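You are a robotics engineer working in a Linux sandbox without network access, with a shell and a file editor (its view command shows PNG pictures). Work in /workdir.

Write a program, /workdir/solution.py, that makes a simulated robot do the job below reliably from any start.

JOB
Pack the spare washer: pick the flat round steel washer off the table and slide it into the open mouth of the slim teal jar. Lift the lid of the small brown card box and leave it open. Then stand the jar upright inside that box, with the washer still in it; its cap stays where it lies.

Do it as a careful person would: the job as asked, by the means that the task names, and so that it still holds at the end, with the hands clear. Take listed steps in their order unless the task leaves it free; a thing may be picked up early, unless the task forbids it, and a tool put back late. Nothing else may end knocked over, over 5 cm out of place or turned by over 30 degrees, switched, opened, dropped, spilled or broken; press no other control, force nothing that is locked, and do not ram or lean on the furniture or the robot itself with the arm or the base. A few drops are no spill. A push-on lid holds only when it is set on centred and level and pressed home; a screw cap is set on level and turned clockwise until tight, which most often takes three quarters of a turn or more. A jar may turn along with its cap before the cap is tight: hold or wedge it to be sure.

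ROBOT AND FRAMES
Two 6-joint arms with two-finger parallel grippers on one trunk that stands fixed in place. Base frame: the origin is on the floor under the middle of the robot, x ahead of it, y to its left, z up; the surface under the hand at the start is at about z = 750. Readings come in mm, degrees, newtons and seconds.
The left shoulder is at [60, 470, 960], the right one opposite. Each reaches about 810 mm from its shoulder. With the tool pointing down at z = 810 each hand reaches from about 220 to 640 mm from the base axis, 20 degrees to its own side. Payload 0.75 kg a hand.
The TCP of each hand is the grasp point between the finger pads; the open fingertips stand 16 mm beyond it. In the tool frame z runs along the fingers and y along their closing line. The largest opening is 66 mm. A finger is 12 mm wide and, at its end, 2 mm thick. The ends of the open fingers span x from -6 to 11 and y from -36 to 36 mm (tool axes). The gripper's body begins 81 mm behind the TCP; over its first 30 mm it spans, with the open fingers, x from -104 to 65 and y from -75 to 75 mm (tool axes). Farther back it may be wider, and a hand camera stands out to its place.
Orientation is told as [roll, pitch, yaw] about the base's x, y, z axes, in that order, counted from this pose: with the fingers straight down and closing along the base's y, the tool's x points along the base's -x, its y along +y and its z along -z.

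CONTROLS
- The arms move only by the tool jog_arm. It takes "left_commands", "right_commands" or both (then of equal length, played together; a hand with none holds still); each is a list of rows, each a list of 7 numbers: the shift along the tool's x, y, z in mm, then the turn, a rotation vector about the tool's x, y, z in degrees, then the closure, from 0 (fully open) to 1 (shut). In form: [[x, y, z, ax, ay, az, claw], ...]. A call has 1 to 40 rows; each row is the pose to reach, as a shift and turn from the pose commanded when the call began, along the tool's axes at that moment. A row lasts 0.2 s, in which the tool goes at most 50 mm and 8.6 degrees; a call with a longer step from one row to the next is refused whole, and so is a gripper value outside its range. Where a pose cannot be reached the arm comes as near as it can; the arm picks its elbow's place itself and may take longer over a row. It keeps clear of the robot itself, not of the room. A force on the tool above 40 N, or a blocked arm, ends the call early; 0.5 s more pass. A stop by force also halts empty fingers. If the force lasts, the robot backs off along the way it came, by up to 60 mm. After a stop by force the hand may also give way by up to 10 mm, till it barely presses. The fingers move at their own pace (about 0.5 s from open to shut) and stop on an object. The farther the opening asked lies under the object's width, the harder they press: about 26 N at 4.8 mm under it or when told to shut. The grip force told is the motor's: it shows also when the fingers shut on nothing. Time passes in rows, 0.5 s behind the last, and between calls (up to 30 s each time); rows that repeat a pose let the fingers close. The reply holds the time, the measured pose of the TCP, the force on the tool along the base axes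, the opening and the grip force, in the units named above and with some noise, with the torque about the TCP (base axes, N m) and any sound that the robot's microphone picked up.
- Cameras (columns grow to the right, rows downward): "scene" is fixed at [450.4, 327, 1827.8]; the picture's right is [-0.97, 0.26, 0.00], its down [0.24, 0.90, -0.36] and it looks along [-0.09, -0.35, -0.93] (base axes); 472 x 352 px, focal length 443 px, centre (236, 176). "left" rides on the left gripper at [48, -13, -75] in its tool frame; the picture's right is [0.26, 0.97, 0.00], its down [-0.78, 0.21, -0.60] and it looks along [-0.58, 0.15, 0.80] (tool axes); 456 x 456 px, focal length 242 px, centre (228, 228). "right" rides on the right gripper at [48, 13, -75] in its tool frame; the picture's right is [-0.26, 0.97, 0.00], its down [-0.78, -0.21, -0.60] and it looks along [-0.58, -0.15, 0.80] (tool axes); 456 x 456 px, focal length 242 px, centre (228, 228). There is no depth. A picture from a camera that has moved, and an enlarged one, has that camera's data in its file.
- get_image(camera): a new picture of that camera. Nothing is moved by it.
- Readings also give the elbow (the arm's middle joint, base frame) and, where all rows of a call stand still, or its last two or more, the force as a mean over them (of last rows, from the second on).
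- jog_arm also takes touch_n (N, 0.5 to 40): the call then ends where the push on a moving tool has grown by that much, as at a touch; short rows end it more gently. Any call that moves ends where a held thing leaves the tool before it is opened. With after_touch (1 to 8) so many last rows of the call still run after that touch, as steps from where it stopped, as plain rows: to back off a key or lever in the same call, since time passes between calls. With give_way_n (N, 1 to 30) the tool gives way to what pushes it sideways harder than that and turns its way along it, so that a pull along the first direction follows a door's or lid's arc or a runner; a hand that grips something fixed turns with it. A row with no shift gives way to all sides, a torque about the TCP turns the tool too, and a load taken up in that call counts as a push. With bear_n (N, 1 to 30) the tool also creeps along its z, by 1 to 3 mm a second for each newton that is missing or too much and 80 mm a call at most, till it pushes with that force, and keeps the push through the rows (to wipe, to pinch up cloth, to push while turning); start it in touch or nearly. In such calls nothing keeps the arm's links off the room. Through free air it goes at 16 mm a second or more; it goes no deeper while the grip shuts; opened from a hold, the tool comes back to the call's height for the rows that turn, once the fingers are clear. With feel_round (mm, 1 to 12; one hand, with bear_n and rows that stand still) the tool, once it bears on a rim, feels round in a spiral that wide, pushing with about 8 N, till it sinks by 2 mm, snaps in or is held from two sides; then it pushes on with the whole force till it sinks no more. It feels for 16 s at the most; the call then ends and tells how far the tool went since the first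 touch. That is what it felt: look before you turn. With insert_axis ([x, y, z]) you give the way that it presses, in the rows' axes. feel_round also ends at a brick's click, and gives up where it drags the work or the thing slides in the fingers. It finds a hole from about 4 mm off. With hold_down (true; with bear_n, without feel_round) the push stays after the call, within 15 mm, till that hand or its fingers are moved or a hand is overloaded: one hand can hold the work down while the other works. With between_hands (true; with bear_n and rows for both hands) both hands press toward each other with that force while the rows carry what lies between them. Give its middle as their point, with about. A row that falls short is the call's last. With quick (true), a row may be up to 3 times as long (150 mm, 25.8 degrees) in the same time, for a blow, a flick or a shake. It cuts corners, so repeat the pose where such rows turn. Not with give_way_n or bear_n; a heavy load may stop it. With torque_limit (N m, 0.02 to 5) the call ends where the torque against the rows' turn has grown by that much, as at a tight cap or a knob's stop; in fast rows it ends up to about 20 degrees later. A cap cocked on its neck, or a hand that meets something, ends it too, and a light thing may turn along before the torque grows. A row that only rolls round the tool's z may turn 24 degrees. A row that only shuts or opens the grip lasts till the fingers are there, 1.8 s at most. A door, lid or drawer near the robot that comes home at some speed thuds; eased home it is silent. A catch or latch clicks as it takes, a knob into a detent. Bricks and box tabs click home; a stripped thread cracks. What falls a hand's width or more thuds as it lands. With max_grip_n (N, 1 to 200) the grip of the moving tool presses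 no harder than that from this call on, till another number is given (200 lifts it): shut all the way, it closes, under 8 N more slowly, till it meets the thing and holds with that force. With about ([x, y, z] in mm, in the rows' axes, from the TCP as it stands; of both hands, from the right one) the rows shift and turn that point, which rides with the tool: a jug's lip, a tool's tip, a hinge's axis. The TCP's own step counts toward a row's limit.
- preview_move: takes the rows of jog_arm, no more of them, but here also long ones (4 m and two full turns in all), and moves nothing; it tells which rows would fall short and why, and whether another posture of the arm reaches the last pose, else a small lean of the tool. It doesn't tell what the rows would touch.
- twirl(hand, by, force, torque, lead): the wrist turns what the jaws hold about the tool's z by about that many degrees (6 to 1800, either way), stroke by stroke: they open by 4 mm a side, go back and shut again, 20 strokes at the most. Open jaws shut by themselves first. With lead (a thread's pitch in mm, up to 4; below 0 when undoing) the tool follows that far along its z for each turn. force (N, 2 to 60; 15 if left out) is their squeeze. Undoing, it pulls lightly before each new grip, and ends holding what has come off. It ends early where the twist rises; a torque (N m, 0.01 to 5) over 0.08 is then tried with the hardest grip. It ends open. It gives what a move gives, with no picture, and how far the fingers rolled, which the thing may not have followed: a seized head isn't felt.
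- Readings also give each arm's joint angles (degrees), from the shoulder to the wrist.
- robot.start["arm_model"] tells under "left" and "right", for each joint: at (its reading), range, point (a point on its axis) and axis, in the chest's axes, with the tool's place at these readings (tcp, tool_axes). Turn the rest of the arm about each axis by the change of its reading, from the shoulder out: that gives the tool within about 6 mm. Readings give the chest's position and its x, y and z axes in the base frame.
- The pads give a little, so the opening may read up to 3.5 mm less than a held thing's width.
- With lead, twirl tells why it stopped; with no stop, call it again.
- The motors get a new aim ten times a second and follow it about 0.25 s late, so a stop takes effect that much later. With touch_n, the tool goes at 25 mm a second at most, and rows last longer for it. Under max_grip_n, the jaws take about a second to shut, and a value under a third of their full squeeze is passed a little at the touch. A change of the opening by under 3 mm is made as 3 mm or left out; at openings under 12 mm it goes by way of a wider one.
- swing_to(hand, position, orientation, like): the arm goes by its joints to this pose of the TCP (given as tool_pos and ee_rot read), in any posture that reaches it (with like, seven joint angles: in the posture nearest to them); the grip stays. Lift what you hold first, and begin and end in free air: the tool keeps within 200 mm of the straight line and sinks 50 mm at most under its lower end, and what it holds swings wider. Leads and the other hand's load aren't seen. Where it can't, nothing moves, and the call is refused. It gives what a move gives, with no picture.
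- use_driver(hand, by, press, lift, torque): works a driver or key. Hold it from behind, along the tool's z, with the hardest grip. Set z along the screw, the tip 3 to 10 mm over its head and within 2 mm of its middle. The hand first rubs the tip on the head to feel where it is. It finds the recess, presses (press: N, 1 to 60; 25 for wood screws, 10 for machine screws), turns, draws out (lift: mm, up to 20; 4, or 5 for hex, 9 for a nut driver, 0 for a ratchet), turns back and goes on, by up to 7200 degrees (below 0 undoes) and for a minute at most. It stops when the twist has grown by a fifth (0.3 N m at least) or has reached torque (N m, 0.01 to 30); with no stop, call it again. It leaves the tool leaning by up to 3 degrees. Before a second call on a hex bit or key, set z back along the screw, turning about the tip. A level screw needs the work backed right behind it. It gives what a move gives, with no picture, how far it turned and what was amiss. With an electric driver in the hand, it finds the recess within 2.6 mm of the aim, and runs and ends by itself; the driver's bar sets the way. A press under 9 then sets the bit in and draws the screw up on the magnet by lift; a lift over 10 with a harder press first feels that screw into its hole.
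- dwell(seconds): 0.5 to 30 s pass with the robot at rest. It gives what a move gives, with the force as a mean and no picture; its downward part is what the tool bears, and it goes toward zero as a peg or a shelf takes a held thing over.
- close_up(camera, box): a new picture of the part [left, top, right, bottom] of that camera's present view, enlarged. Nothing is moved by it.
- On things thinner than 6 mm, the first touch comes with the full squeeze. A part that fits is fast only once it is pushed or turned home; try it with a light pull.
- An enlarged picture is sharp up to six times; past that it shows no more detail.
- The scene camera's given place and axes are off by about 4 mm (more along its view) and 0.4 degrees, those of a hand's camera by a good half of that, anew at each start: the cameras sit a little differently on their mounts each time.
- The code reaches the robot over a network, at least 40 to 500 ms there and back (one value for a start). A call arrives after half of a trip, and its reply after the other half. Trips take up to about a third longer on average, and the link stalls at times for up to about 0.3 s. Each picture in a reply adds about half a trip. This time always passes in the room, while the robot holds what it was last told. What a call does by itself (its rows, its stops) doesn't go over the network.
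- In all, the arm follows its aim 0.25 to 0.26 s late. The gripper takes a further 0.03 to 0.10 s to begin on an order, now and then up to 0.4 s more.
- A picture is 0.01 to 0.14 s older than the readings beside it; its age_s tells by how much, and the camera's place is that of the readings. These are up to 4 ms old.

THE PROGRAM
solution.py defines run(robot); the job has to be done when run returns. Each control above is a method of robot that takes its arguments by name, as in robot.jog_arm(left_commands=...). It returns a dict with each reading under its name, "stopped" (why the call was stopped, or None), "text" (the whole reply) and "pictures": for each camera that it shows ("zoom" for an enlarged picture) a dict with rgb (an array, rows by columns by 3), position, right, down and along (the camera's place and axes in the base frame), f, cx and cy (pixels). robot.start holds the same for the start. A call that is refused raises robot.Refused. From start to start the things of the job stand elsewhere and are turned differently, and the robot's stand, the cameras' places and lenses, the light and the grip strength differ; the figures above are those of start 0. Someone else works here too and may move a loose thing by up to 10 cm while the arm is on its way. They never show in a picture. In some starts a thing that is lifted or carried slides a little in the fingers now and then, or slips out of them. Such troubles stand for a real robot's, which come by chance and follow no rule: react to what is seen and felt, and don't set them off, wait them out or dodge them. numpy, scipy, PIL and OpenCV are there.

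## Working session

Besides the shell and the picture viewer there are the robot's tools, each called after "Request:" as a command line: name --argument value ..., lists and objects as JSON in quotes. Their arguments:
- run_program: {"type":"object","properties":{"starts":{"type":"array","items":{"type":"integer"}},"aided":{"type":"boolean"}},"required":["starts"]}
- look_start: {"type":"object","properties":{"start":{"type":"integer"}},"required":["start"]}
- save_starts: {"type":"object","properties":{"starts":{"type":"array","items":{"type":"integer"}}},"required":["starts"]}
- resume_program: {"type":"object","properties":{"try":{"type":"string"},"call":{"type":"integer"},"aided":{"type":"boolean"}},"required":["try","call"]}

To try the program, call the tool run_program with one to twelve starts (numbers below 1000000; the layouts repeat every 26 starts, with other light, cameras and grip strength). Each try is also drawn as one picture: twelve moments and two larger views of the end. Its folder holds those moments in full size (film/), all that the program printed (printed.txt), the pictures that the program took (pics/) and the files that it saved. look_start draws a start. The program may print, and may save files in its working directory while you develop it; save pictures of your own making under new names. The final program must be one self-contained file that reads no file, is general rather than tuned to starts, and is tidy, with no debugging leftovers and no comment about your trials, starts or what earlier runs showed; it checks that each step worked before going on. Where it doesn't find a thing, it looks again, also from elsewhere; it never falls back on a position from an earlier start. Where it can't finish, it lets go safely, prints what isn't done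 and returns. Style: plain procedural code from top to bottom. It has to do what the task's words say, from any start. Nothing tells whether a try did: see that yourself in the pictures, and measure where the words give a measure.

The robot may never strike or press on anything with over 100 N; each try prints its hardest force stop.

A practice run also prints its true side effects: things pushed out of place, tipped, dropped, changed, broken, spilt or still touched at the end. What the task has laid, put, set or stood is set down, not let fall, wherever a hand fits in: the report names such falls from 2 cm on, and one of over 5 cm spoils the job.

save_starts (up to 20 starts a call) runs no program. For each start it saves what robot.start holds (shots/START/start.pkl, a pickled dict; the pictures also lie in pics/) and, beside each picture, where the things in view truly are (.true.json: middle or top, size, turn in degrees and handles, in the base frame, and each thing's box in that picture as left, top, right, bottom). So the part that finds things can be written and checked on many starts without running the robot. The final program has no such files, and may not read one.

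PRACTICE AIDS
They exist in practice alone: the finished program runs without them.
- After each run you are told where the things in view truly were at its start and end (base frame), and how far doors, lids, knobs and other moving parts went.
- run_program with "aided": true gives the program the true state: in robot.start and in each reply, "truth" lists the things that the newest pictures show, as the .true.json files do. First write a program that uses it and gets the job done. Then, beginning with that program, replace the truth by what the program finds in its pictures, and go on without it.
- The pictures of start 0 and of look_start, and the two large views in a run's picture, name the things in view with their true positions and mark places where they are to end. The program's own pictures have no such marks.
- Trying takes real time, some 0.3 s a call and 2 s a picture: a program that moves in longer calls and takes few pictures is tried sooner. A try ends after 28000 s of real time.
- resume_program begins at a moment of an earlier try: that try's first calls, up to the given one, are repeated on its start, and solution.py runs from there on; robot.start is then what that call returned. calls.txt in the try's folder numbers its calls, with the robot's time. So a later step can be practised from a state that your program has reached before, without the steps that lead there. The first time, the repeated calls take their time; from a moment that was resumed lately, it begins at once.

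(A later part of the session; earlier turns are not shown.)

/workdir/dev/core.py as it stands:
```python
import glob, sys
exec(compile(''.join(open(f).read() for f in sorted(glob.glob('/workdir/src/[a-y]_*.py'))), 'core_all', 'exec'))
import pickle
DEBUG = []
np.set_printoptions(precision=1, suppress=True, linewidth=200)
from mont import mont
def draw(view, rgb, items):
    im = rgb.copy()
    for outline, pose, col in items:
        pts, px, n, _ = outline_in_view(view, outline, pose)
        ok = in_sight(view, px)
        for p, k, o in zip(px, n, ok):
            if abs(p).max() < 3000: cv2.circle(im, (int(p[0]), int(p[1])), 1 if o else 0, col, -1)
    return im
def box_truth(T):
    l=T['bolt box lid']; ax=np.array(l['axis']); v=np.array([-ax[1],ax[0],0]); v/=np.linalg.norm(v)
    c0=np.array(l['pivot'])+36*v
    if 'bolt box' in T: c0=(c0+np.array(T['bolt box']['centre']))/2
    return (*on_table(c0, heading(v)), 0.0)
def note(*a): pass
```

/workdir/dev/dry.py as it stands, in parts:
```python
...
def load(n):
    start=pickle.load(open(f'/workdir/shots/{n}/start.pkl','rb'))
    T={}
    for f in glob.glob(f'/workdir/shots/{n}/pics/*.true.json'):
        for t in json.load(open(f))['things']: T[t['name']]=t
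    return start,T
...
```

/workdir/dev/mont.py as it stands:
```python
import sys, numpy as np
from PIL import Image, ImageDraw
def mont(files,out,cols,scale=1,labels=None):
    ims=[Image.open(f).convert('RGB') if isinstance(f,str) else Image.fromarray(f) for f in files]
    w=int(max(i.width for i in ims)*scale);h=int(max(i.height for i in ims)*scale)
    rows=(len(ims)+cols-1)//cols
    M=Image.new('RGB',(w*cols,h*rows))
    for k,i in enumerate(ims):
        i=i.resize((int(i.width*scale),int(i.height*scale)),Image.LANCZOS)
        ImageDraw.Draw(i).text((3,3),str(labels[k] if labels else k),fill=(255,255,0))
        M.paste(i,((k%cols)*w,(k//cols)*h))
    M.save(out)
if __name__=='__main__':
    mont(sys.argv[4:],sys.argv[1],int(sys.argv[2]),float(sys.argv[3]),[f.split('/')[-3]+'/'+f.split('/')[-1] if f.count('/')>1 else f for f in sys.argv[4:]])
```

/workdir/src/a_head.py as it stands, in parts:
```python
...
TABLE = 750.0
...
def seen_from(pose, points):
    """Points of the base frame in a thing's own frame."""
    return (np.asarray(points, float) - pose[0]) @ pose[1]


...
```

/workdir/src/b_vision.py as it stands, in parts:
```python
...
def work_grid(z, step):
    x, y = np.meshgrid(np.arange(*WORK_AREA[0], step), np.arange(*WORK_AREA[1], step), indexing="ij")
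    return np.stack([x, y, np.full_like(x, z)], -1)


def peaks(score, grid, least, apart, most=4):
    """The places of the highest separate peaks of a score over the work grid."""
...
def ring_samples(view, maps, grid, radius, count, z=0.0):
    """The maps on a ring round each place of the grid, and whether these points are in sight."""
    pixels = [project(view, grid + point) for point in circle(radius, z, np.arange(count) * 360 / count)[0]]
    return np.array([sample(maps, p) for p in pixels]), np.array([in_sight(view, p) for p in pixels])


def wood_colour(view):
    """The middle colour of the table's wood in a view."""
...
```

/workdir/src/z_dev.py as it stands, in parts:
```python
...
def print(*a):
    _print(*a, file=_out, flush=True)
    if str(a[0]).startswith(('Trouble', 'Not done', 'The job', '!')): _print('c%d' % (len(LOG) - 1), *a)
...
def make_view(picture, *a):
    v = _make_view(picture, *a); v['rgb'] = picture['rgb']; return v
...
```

View /tmp/m.png

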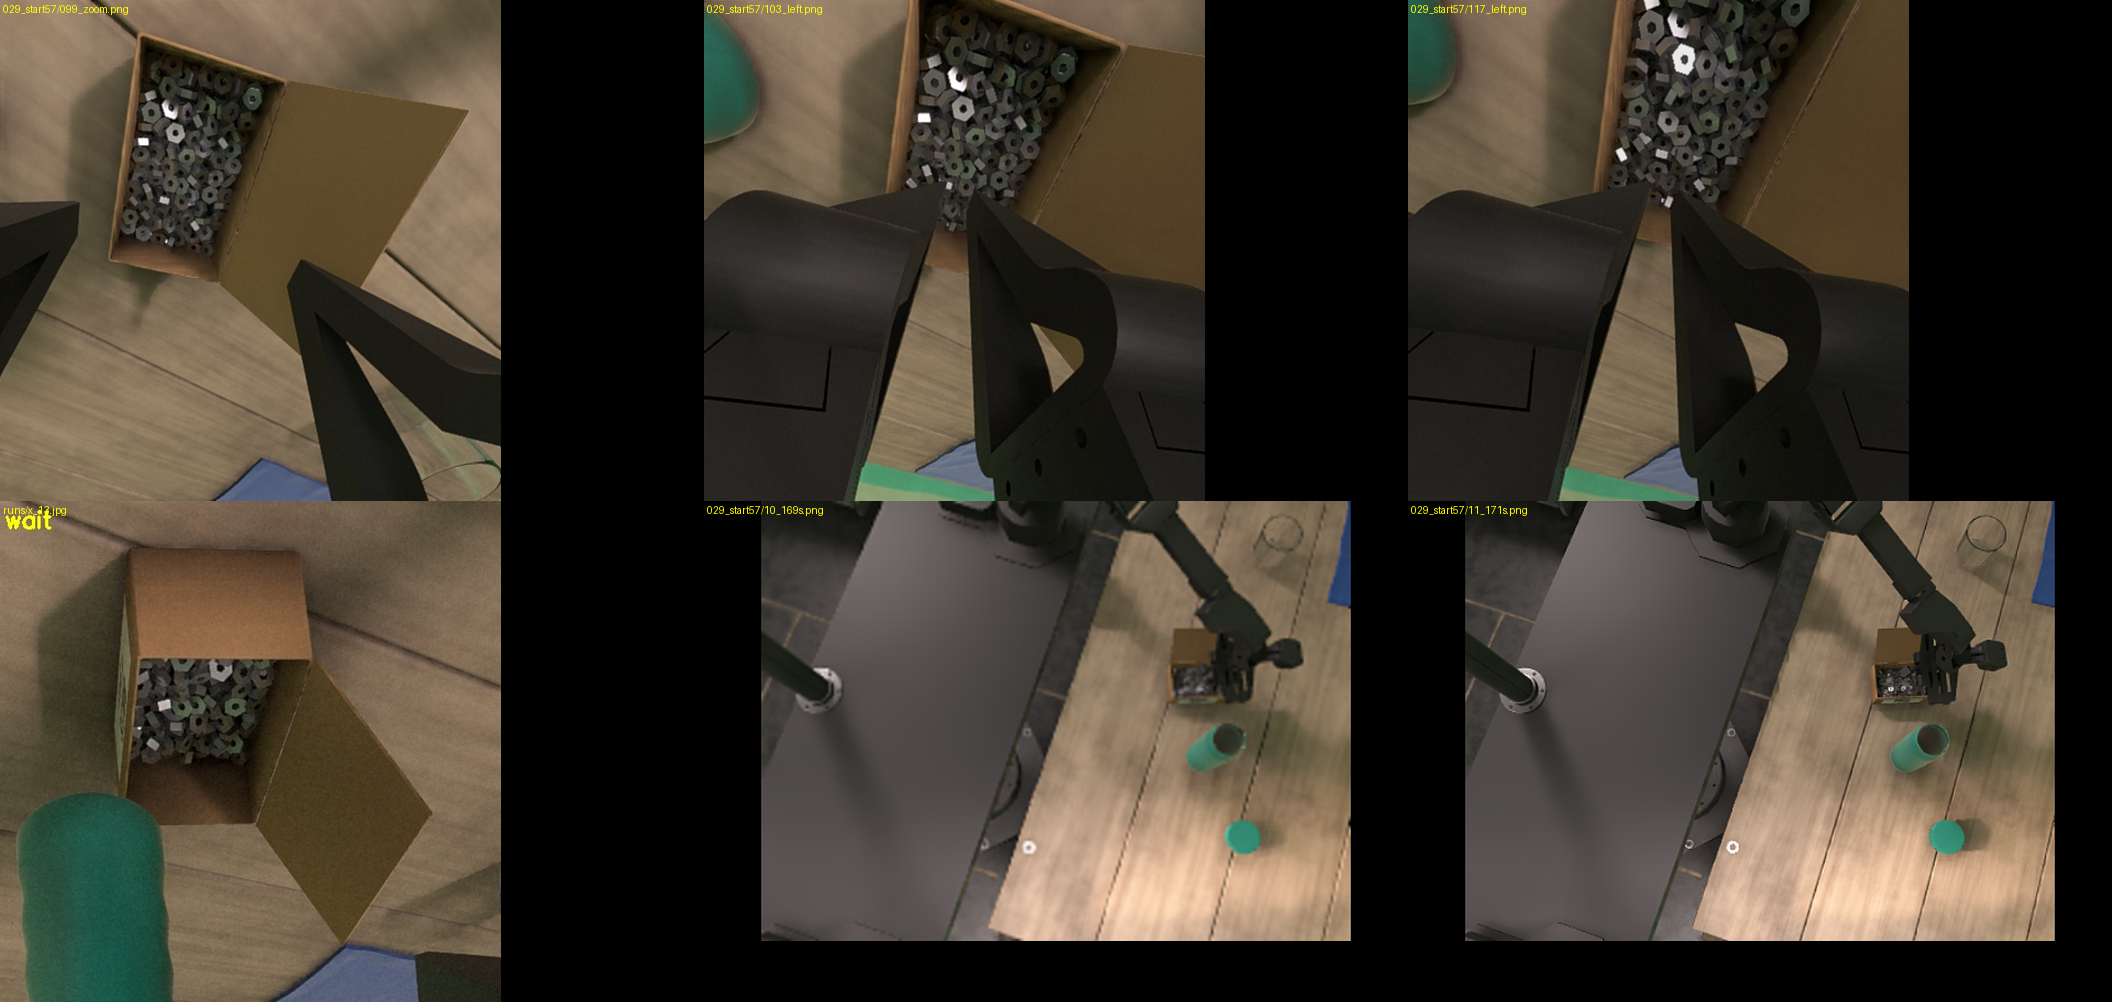

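```bash
cd /workdir; head -60 runs/022_start66/dev.txt | grep -v error | cut -c1-200; python3 - <<'E'
import pickle, numpy as np
L=pickle.load(open('/workdir/runs/022_start66/log.pkl','rb'))['log']
for i,(n,k,r) in enumerate(L[:62]):
    if n=='jog_arm' and 'right_commands' in k: print(i, len(k['right_commands']), np.round(k['right_commands'][-1],1), r['right_tool_pos'], r['right_contact_force'], r['right_opening'], r['right_joint angles'], (r['stopped'] or '')[:70])
E
```

```text
 0 c6 search scene jar 0.86 [ 0.9 -2.8 -0.2] [0.2 0.  0. ]
 1 c8 search scene box 0.95 [-4.6  4.9  0.7] [-0.2  0.2 16.6] 0.0
 2 c10 search scene washer 1.0 [-0.7  0.3 -0.3] [ 0. -0. -0.]
chosen ['right', 40, 35, 0] 1.42
 3 c12 fix right washer 1.0 [2.9 6.8 3. ] [ 0.9  0.6 -0. ]
      settle right [  3.5   5.7 -57.1] -> [1.5 2.2 1.2] [ 0.3 -0.2 -0.1]
 4 c14 fix right washer 1.0 [-0.1 -0.6 -0.9] [-0.   0.1 -0. ]
      settle right [  0.4   1.3 -39.2] -> [-1.2 -0.   0.3] [ 0.2 -0.   0.2]
 5 c17 fix right washer 1.0 [0.2 0.5 0.3] [ 0.2 -0.  -0. ]
 6 c19 fix right washer 1.0 [-0.1 -0.1 -0.4] [-0.2  0.1  0. ]
washer miss [ 0.3 -1.9  1.7]
! stopped: stopped in row 1 (right hand): the force on the tool passed its limit at 59 N (the reading
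shut on washer 33.5
Trouble: the fingers did not catch the washer
 7 c26 search scene jar 0.83 [ 0.9 -2.8 -0.1] [0.2 0.  0. ]
 8 c28 search scene washer 1.0 [-0.5  1.  -0.3] [ 0. -0.  0.]
chosen ['right', 20, 35, 0] 1.12
 9 c30 fix right washer 1.0 [-0.5  0.2 -0. ] [-0.3 -0.1  0. ]
      settle right [ -2.7   1.9 -62.4] -> [-0.5  0.9 -0.4] [ 0.1 -0.1  0. ]
10 c32 fix right washer 1.0 [-0.  -1.   0.1] [ 0.1  0.1 -0. ]
      settle right [ -1.5  -0.6 -39.8] -> [-0.6 -0.2 -0.4] [0.1 0.2 0.2]
11 c35 fix right washer 0.97 [0.8 0.4 0.2] [ 0.2  0.1 -0. ]
12 c37 fix right washer 1.0 [ 0.3  0.2 -0.4] [-0.3  0.1 -0. ]
washer miss [-0.2 -1.9  1.8]
! stopped: stopped in row 1 (right hand): the force on the tool passed its limit at 50 N (the reading
shut on washer 32.9
Trouble: the fingers did not catch the washer
13 c44 search scene jar 0.86 [ 0.9 -2.8 -0.2] [0.2 0.  0. ]
14 c46 search scene washer 1.0 [-0.1  0.9 -0.3] [ 0. -0.  0.]
chosen ['right', 20, 35, 0] 1.21
15 c48 fix right washer 1.0 [-1.3  0.3 -0.2] [-0.3  0.1  0. ]
      settle right [ -2.2   1.4 -63.6] -> [-0.7 -0.4 -1.1] [-0.3  0.5 -0.1]
16 c50 fix right washer 0.99 [ 0.2 -1.1  0.7] [ 0.3 -0.2 -0. ]
      settle right [  0.2  -0.2 -38.5] -> [-0.2  0.2  0.4] [0.2 0.2 0.2]
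17 c53 fix right washer 1.0 [ 0.3  0.  -0.2] [ 0.1  0.  -0. ]
18 c55 fix right washer 1.0 [ 0.4  0.3 -0.3] [ 0.  0. -0.]
washer miss [-0.7 -1.   1.5]
shut on washer 22.2
chosen ['right', 0, 20, 0] 1.5
19 c59 fix right jar 0.95 [-1.9  0.6  1. ] [ 0.6 -0.   0. ]
      settle right [ -2.1  -1.4 -31.2] -> [-1.3 -0.4 -1. ] [0.1 0.1 0.2]
20 c61 fix right jar 0.95 [0.5 0.4 0.3] [ 0.1 -0.2  0. ]
  call 63 heard: thud
21 c67 fix right jar 0.81 [ 1.5 -2.2  3. ] [-0.6 -0.1  0. ]
22 c68 fix right jar 0.9 [-0.1 -0.  -0.1] [-0.  0.  0.]
4 15 [ -62.6 -397.7  -42.2    1.   -16.4   -0.     0. ] [348.6, -467.8, 1172.5] [12.0, 0.4, 12.2] 66.0 [0.8, -19.7, 0.0, 89.6, -0.6, 95.1, 0.4] 
11 19 [ 64.6 324.  292.5 -38.1 -15.4 -78.3   0. ] [365.5, -149.8, 877.2] [2.4, -0.5, 5.8] 66.0 [34.6, 14.7, 0.0, 115.7, 49.0, 36.7, -89.2] 
13 5 [26.2 -8.3 48.2 -0.1 -1.   0.4  0. ] [367.8, -146.4, 818.9] [-10.1, -6.4, 5.5] 66.0 [34.4, 23.6, 0.0, 116.2, 60.7, 32.4, -102.9] 
15 5 [0.  0.  0.  0.  0.  0.  0.4] [368.8, -146.0, 818.4] [-10.5, -6.5, 6.2] 42.0 [34.4, 23.8, 0.0, 116.2, 61.1, 32.1, -103.2] 
16 4 [22.9 -0.8 33.5  0.1 -0.1  0.1  0.4] [370.4, -144.7, 778.9] [-10.4, -8.1, 6.7] 42.0 [34.4, 30.1, 0.0, 115.8, 70.3, 29.6, -113.7] 
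18 4 [ 8.2  0.1 11.  -0.  -0.3 -0.1  0.4] [371.2, -144.4, 770.7] [-13.2, -13.2, 18.3] 43.4 [34.1, 31.6, 0.0, 115.8, 74.1, 29.7, -118.4] 
20 5 [0. 0. 0. 0. 0. 0. 1.] [369.9, -142.4, 770.7] [6.7, 2.8, -1.6] 33.5 [34.4, 31.7, 0.0, 115.8, 74.6, 29.7, -118.7] stopped in row 1 (right hand): the force on the tool passed its limit 
21 5 [0.  0.  0.  0.  0.  0.  0.4] [370.0, -142.5, 770.7] [0.3, 0.9, -0.3] 42.4 [34.4, 31.7, 0.0, 115.8, 74.6, 29.7, -118.7] 
22 12 [-73.8 -24.2 -68.2   7.8  -7.7  -5.6   0.4] [391.3, -128.2, 854.3] [1.6, 2.8, -9.0] 42.4 [34.2, 21.1, 0.0, 115.8, 74.1, 30.3, -118.2] 
23 5 [0. 0. 0. 0. 0. 0. 0.] [392.4, -127.1, 856.4] [8.5, 5.6, -9.0] 66.0 [34.2, 21.0, 0.0, 115.8, 74.9, 30.2, -119.0] 
24 24 [  32.1  -18.8 -466.    37.9   29.6   79.4    0. ] [346.5, -472.4, 1170.7] [1.9, 0.0, -9.4] 66.0 [-1.4, -19.8, 0.0, 90.0, 1.3, 95.3, -1.2] 
29 17 [ 61.7 329.7 299.  -29.8 -16.2 -60.7   0. ] [370.4, -142.6, 881.4] [3.2, 0.3, 6.8] 66.0 [39.6, 11.8, 0.0, 119.4, 44.6, 22.8, -64.9] 
31 6 [35.9  1.9 50.5 -0.1  0.4  0.1  0. ] [368.3, -141.5, 819.4] [1.4, -1.4, 5.5] 66.0 [39.9, 20.7, 0.0, 121.3, 68.9, 17.0, -90.3] 
33 5 [0.  0.  0.  0.  0.  0.  0.4] [369.2, -141.1, 818.9] [1.4, -0.1, 4.6] 42.0 [40.0, 20.8, 0.0, 121.3, 69.5, 16.6, -90.9] 
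34 4 [24.4 -1.4 31.9 -0.3 -0.3  0.3  0.4] [368.3, -141.6, 779.5] [2.3, 1.8, 3.7] 42.0 [39.9, 27.3, 0.0, 121.7, 93.3, 15.7, -115.6] 
36 4 [ 3.1 -3.2 11.8  0.1 -0.6 -0.1  0.4] [370.4, -142.3, 770.7] [-13.8, -16.0, 23.0] 42.8 [39.5, 29.0, 0.0, 121.6, 100.7, 16.5, -124.2] 
38 5 [0. 0. 0. 0. 0. 0. 1.] [369.2, -140.2, 770.6] [1.6, 0.4, 0.4] 32.9 [39.6, 29.1, 0.0, 121.6, 101.3, 16.8, -124.0] stopped in row 1 (right hand): the force on the tool passed its limit 
39 5 [0.  0.  0.  0.  0.  0.  0.4] [369.6, -140.1, 770.8] [5.8, 3.4, -1.7] 41.9 [39.6, 29.1, 0.0, 121.6, 101.8, 16.8, -124.7] 
40 13 [-81.1 -11.7 -64.    4.3 -11.2  -3.2   0.4] [389.8, -122.0, 858.1] [9.0, 7.0, -7.4] 41.9 [39.6, 18.4, 0.0, 121.6, 101.6, 17.1, -124.5] 
41 5 [0. 0. 0. 0. 0. 0. 0.] [390.4, -121.4, 859.8] [10.3, 7.9, -7.4] 65.9 [39.6, 18.2, 0.0, 121.6, 102.5, 17.3, -125.2] 
42 33 [   8.7 -116.1 -454.7   32.8   30.8   59.8    0. ] [346.2, -470.3, 1170.7] [1.3, -0.1, -8.9] 65.9 [-0.1, -19.9, 0.0, 90.1, 0.2, 95.3, -0.2] 
47 16 [ 62.3 333.1 295.7 -30.3 -16.3 -60.9   0. ] [368.4, -139.7, 882.4] [3.4, 0.1, 6.4] 65.9 [40.0, 11.9, 0.0, 118.8, 43.3, 23.6, -63.4] 
49 6 [36.2  1.3 51.3 -0.1  0.4  0.1  0. ] [366.9, -138.0, 819.9] [3.7, 1.0, 4.8] 65.9 [40.4, 20.9, 0.0, 121.1, 69.6, 16.8, -91.1] 
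51 5 [0.  0.  0.  0.  0.  0.  0.4] [366.1, -139.4, 818.1] [-1.4, -2.7, 3.6] 41.9 [40.4, 20.9, 0.0, 121.1, 67.6, 16.8, -88.9] 
52 4 [24.2 -2.2 31.2 -0.2 -0.2  0.4  0.4] [366.4, -139.9, 779.2] [1.1, 2.3, 4.6] 41.9 [40.3, 27.3, 0.0, 121.5, 92.4, 15.7, -114.7] 
54 4 [ 4.2 -2.4 11.6  0.  -0.6 -0.1  0.4] [367.6, -140.6, 770.6] [-12.1, -15.4, 21.2] 42.6 [39.9, 28.9, 0.0, 121.5, 98.7, 16.3, -121.5] 
56 5 [0. 0. 0. 0. 0. 0. 1.] [369.3, -138.6, 770.6] [-6.0, -5.4, 12.1] 22.2 [39.9, 29.2, 0.0, 121.2, 99.7, 16.6, -122.2] 
57 11 [-26.3   3.3 -33.    0.1  -0.8  -0.3   1. ] [364.5, -140.3, 791.6] [8.5, 7.7, -12.0] 22.2 [40.3, 25.1, 0.0, 121.6, 82.8, 16.0, -104.3] 
58 32 [-205.9  -12.4 -118.6    8.5   15.9   16.2    1. ] [418.2, -56.1, 1020.5] [-12.1, -15.6, -4.6] 22.2 [48.7, 25.3, 0.0, 64.1, 1.1, 71.5, -0.2] 
60 9 [ 8.5 -2.4  8.8 -0.5 -3.4  0.1  1. ] [417.3, -57.4, 990.2] [15.4, 20.0, 2.7] 22.2 [48.6, 24.3, 0.0, 71.7, 1.5, 63.6, -0.6] 
```

```bash
cd /workdir; cat dev/dry.py; cat dev/dry2.sh; cat dev/sub.py; cat dev/truth.py | head -30
```

```text
"""Kinematic dry run: perfect arms, vision replaced by truth; checks the planning over layouts."""
from core import *
import core, json, time, io, contextlib
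G=core.__dict__
G['true_foot']=lambda:''
def load(n):
    start=pickle.load(open(f'/workdir/shots/{n}/start.pkl','rb'))
    T={}
    for f in glob.glob(f'/workdir/shots/{n}/pics/*.true.json'):
        for t in json.load(open(f))['things']: T[t['name']]=t
    return start,T
class Fake:
    class Refused(Exception): pass
    def __init__(s,start,world): s.start=start; s.world=world; s.r={k:v for k,v in start.items() if k!='pictures'}; s.rows=0; s.min=(999,None)
def run_rows(state,hand,aims,**o):
    rb=state['robot']; arm=state[hand]; arm['aim']=aims[-1]; rb.rows+=len(aims)
    j=aims[-1]
    for _ in range(3): j=aims[-1]-motor_lead(hand,j,arm['directions'])
    if all((a==aims[0]).all() for a in aims) and len(aims)==5: j=read_joints(state,hand)
    def put(j):
        p,R=tool_at(hand,j)
        rb.r[hand+'_tool_pos']=p; rb.r[hand+'_ee_rot']=Rotation.from_matrix(R@TOOL_DOWN).as_euler('xyz',degrees=True); rb.r[hand+'_joint angles']=np.insert(j,2,0)
    old=read_joints(state,hand); state['readings']=rb.r; put(j)
    if state['held'] and state['held']['hand']==hand:
        f=foot_in_box(state)
        if f[2]<(21 if abs(f[:2]).max()<30 else -1): put(old)
    z=tool_at(hand,j)[0][2]
    rb.r[hand+'_opening']=(1-arm['claw'])*66 if arm['claw']<1 else (rb.r[hand+'_opening'] if rb.r[hand+'_opening'] in(24,55) else 24 if z<800 else 55)
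    if state['held']:
        a,b=(arm_balls(h,hand_pose(state,h),joints=read_joints(state,h)) for h in SIDE)
        rb.min=min(rb.min,(gap_to_balls(a,b),'arms'))
def find(state,thing): 
    if thing!='box' or state['box'] is None: state[thing]=state['robot'].world[thing]
    return True
def sight_jar(state,hand,first=False):
    s=seen_from(state['box'],[camera_now(state,hand)['eye'],*placed(state['jar'],[[0,0,0],[0,0,195]])])
    state['robot'].world.setdefault('eyes',[]).append((round(heading(s[0])),round(np.linalg.norm(s[0]))))
    return s
def washer_in_jar(state):
    mouth = state["jar"][0] + JAR_H * UP
    go_to_look(state, ["right", "left"], [(0, mouth + 145 * UP)], mouth, sights=(2.0, 0.0, -0.5)); return True
def inspect_box(state,hands): view_box(state,hands)
G.update(run_rows=run_rows,find=find,find_from_above=find,fix_on=lambda *a,**k:None,calibrate_camera=lambda *a:None,sight_jar=sight_jar,washer_in_jar=washer_in_jar,inspect_box=inspect_box,true_box=lambda:'')
def dry(n,move=None,seed=0):
    start,T=load(n)
    w={'washer':on_table(T['washer']['centre']),'jar':on_table(T['teal ribbed jar']['centre']),'box':box_truth(T)}
    rng=np.random.default_rng(seed*100+n)
    if move:
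        while True:
            d=rot_z(rng.uniform(0,360))@[rng.uniform(50,100),0,0]
            if all(np.linalg.norm(w[move][0]+d-w[k][0])>(130 if 'box' in (k,move) else 80) for k in w if k!=move): break
        w[move]=(w[move][0]+d,*w[move][1:])
    rb=Fake(start,w); out=io.StringIO(); t=time.time()
    with contextlib.redirect_stdout(out): run(rb)
    L=[l for l in out.getvalue().split('\n') if l.startswith(('chosen','Trouble','Not done'))]
    import re
    L=[l.replace('chosen ','').replace("'",'').replace(',','') for l in L]
    e=w.get('eyes',[0,0,0])
    print(n,move or '',w[move][0][:2] if move else '',' | '.join(dict.fromkeys(L)),e[0],e[2:3],'gap %.0f'%rb.min[0],'%ds'%(rb.rows*.2),'cpu %.0f'%(time.time()-t),flush=True)
if __name__=='__main__':
    for n in eval(sys.argv[1]): dry(n,*sys.argv[2:3],*map(int,sys.argv[3:]))
cd /workdir/dev; export OMP_NUM_THREADS=1 OPENBLAS_NUM_THREADS=1; (python3 dry.py 'range(13)' $@ > d0.txt 2>&1 & python3 dry.py 'range(13,26)' $@ > d1.txt 2>&1; wait); cat d0.txt d1.txt
def sub(p, a, b):
    p='/workdir/src/'+p
    s=open(p).read(); assert s.count(a)==1,(p,a,s.count(a)); open(p,'w').write(s.replace(a,b))
import pickle, json, numpy as np
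def load(s):
    d=pickle.load(open(f'/workdir/shots/{s}/start.pkl','rb'))
    T={}
    for c in ['scene','left','right']:
        for t in json.load(open(f'/workdir/shots/{s}/pics/000_{c}.true.json'))['things']:
            T.setdefault(t['name'],t)
    return d,T
if __name__=='__main__':
  for s in range(26):
    d,T=load(s)
    l=T['bolt box lid'];h=np.array(l['handles'][0]);p=np.array(l['pivot']);v=(h-p)[:2];v/=np.linalg.norm(v)
    c=p[:2]+v*36
    w=T['washer']['centre'][:2];j=T['teal ribbed jar']['centre'][:2]
    SL=np.array([60,470]);SR=np.array([60,-470])
    a=np.degrees(np.arctan2(v[1],v[0])); b=np.degrees(np.arctan2(*(c-SL)[::-1]))
    print(f"{s:2d} w{w} dR={np.linalg.norm(w-SR):.0f} j{j} dL={np.linalg.norm(j-SL):.0f} dR={np.linalg.norm(j-SR):.0f} box{c.round()} dL={np.linalg.norm(c-SL):.0f} dR={np.linalg.norm(c-SR):.0f} front={a:.0f} rel_to_radial={(a-b+180)%360-180:.0f} jar-box={np.linalg.norm(c-j):.0f} w-j={np.linalg.norm(np.array(w)-j):.0f}", [k for k in T if k not in ('washer','teal jar','bolt box lid','teal ribbed jar','spares box','bolt box')])
```

```bash
cd /workdir/dev; python3 - <<'E'
from truth import *
for s in range(26):
    d,T=load(s)
    l=T['bolt box lid'];h=np.array(l['handles'][0]);p=np.array(l['pivot']);v=(h-p)[:2];v/=np.linalg.norm(v)
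    c=p[:2]+v*36; j=np.array(T['teal ribbed jar']['centre'][:2]); w=np.array(T['washer']['centre'][:2])
    cap=T.get('teal ribbed jar cap'); cap=cap and np.array(cap['centre'][:2])
    print(s,'w',w,'jar',j,'box',c.round(),round(np.degrees(np.arctan2(v[1],v[0]))),'cap',cap, cap is not None and [round(np.linalg.norm(cap-x)) for x in (w,j,c)], [(k,T[k].get('centre')) for k in T if k not in ('washer','teal jar','bolt box lid','teal ribbed jar','spares box','bolt box','teal ribbed jar cap','vice jaw','vice screw bar')])
E
```

```text
0 w [ 277. -200.] jar [357. 175.] box [662. 156.] 173 cap None False []
1 w [ 555. -142.] jar [450.  74.] box [655. 269.] -179 cap None False []
2 w [400. -43.] jar [377. 153.] box [528. 314.] -69 cap None False []
3 w [ 310. -155.] jar [394. 164.] box [568. 328.] -159 cap None False []
4 w [ 431. -151.] jar [338. -63.] box [474. 165.] -54 cap None False []
5 w [ 263. -149.] jar [361. 114.] box [481. 262.] -69 cap None False []
6 w [ 316. -213.] jar [380.  78.] box [538. 251.] 116 cap None False []
7 w [ 452. -290.] jar [434. 119.] box [597. 195.] 91 cap None False []
8 w [ 264. -332.] jar [463. -74.] box [454. 103.] -17 cap None False []
9 w [ 373. -139.] jar [459. 135.] box [595. 370.] 112 cap None False []
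10 w [ 476. -170.] jar [327.  74.] box [569. 192.] 144 cap None False []
11 w [ 371. -264.] jar [395. 193.] box [500. 323.] 13 cap None False []
12 w [ 464. -126.] jar [353.   2.] box [666. 212.] 62 cap None False []
13 w [ 422. -133.] jar [431. 158.] box [605. 175.] 115 cap None False []
14 w [ 368. -142.] jar [418. -55.] box [452. 145.] -43 cap None False []
15 w [ 502. -281.] jar [396.  -4.] box [488. 223.] -129 cap None False []
16 w [ 446. -258.] jar [352. -74.] box [517. 342.] -152 cap None False []
17 w [ 384. -260.] jar [511. -45.] box [695. 265.] 122 cap None False []
18 w [ 366. -199.] jar [531. -50.] box [646. 230.] 131 cap None False []
19 w [ 315. -285.] jar [265.  14.] box [457. -10.] -179 cap None False []
20 w [ 602. -201.] jar [462.  78.] box [603. 111.] 140 cap None False []
21 w [ 366. -150.] jar [271.   8.] box [452.  27.] 84 cap None False []
22 w [ 423. -203.] jar [258. -54.] box [421.  26.] -179 cap None False []
23 w [ 519. -227.] jar [450.   0.] box [493. 196.] -129 cap None False []
24 w [ 575. -256.] jar [387.  57.] box [628. 257.] 147 cap None False []
25 w [ 497. -258.] jar [454.  78.] box [455. 239.] -167 cap None False []
```

```bash
cd /workdir/dev; cat core.py; cat > t_cap.py <<'E'
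from core import *
from dry import load
def cap_places(view):
    grid, wood = work_grid(TABLE + 20, 4.0), wood_colour(view)
    teal = np.clip((view["maps"][..., 2] - wood[2] - 0.2) / 0.15, 0, 1).astype(np.float32)
    inner, seen = ring_samples(view, teal, grid, 22.0, 8)
    middle, _ = ring_samples(view, teal, grid, 8.0, 4)
    around, _ = ring_samples(view, teal, grid, 48.0, 12)
    return peaks(np.where(seen.mean(0) > 0.5, np.minimum(inner.mean(0), middle.mean(0)) - 2*around.mean(0), -1), grid, 0.6, 60)
for s in range(26):
    st,T=load(s); b=box_truth(T); j=np.array(T['teal ribbed jar']['centre'][:2]); w=np.array(T['washer']['centre'][:2])
    c=cap_places(make_view(st['pictures']['scene']))
    print(s,[(p,[round(np.linalg.norm(p-x)) for x in (w,j,b[0][:2])], seen_from(b,[*p,750])[:2].round()) for p in c])
E
python3 t_cap.py
```

```text
import glob, sys
exec(compile(''.join(open(f).read() for f in sorted(glob.glob('/workdir/src/[a-y]_*.py'))), 'core_all', 'exec'))
import pickle
DEBUG = []
np.set_printoptions(precision=1, suppress=True, linewidth=200)
from mont import mont
def draw(view, rgb, items):
    im = rgb.copy()
    for outline, pose, col in items:
        pts, px, n, _ = outline_in_view(view, outline, pose)
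        ok = in_sight(view, px)
        for p, k, o in zip(px, n, ok):
            if abs(p).max() < 3000: cv2.circle(im, (int(p[0]), int(p[1])), 1 if o else 0, col, -1)
    return im
def box_truth(T):
    l=T['bolt box lid']; ax=np.array(l['axis']); v=np.array([-ax[1],ax[0],0]); v/=np.linalg.norm(v)
    c0=np.array(l['pivot'])+36*v
    if 'bolt box' in T: c0=(c0+np.array(T['bolt box']['centre']))/2
    return (*on_table(c0, heading(v)), 0.0)
def note(*a): pass
0 [(array([594., -56.]), [348, 331, 222], array([ 40., 219.])), (array([342., 148.]), [354, 31, 320], array([317.,  49.]))]
1 [(array([ 806., -148.]), [251, 420, 444], array([-143.,  420.])), (array([490., 112.]), [262, 55, 228], array([168., 154.]))]
2 [(array([366., 140.]), [186, 17, 238], array([ 104., -214.])), (array([642., -56.]), [242, 337, 387], array([386., -27.]))]
3 [(array([598., -56.]), [305, 300, 385], array([106., 370.])), (array([366., 188.]), [348, 37, 246], array([238.,  61.]))]
4 [(array([690., -52.]), [277, 352, 306], array([302.,  47.])), (array([334., -44.]), [144, 19, 252], array([  86., -236.]))]
5 [(array([646., -12.]), [407, 312, 320], array([315.,  55.])), (array([334., 132.]), [290, 32, 197], array([  69., -184.]))]
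6 [(array([366.,  68.]), [285, 17, 252], array([-89., 235.])), (array([590.,  -4.]), [345, 225, 261], array([-252.,   66.]))]
7 [(array([ 746., -100.]), [350, 381, 330], array([-298., -143.])), (array([450., 144.]), [434, 30, 156], array([-48., 148.]))]
8 [(array([594., -60.]), [428, 132, 215], array([ 181., -115.])), (array([474., -44.]), [356, 32, 148], array([  61., -135.]))]
9 [(array([594., -56.]), [236, 234, 426], array([-396.,  158.])), (array([406., 124.]), [265, 54, 310], array([-159.,  266.]))]
10 [(array([306.,  72.]), [296, 21, 289], array([145., 249.])), (array([690.,  52.]), [308, 364, 185], array([-180.,   44.]))]
11 [(array([742.,   0.]), [455, 397, 404], array([ 161., -370.])), (array([438., 212.]), [481, 47, 127], array([-86., -94.]))]
12 [(array([362.,   0.]), [162, 9, 370], array([-330.,  168.])), (array([590., -48.]), [148, 242, 271], array([-265.,  -55.]))]
13 [(array([422., 156.]), [289, 9, 184], array([ 60., 174.])), (array([742., -96.]), [322, 402, 303], array([-303.,  -11.]))]
14 [(array([ 738., -104.]), [372, 324, 379], array([379.,  12.])), (array([434., -44.]), [118, 19, 190], array([ 116., -151.]))]
15 [(array([ 734., -116.]), [285, 356, 419], array([109., 404.])), (array([358.,  20.]), [334, 45, 241], array([240.,  26.]))]
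16 [(array([638.,   4.]), [325, 296, 359], array([ 48., 356.])), (array([318., -40.]), [253, 48, 431], array([352., 248.]))]
17 [(array([498., -44.]), [244, 13, 366], array([-154.,  333.])), (array([742.,   0.]), [442, 235, 269], array([-249.,  104.]))]
18 [(array([ 734., -112.]), [378, 212, 353], array([-315.,  160.])), (array([546., -40.]), [240, 18, 288], array([-137.,  254.]))]
19 [(array([254.,  40.]), [331, 28, 209], array([202., -54.])), (array([590., -52.]), [360, 332, 140], array([-132.,   45.]))]
20 [(array([450.,  72.]), [312, 13, 158], array([ 93., 128.])), (array([ 742., -100.]), [173, 332, 253], array([-242.,   74.]))]
21 [(array([578.,  44.]), [287, 309, 127], array([  30., -124.]))]
22 [(array([594., -40.]), [236, 336, 185], array([-172.,   70.])), (array([250., -40.]), [238, 16, 183], array([172.,  63.]))]
23 [(array([442.,  12.]), [251, 14, 191], array([174.,  78.])), (array([ 742., -104.]), [255, 310, 390], array([ 72., 383.]))]
24 [(array([746., -12.]), [298, 366, 294], array([-246.,  160.])), (array([358.,  92.]), [410, 45, 316], array([136., 286.]))]
25 [(array([446., 100.]), [362, 23, 139], array([ 39., 134.])), (array([706., -52.]), [293, 284, 384], array([-180.,  339.]))]
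```

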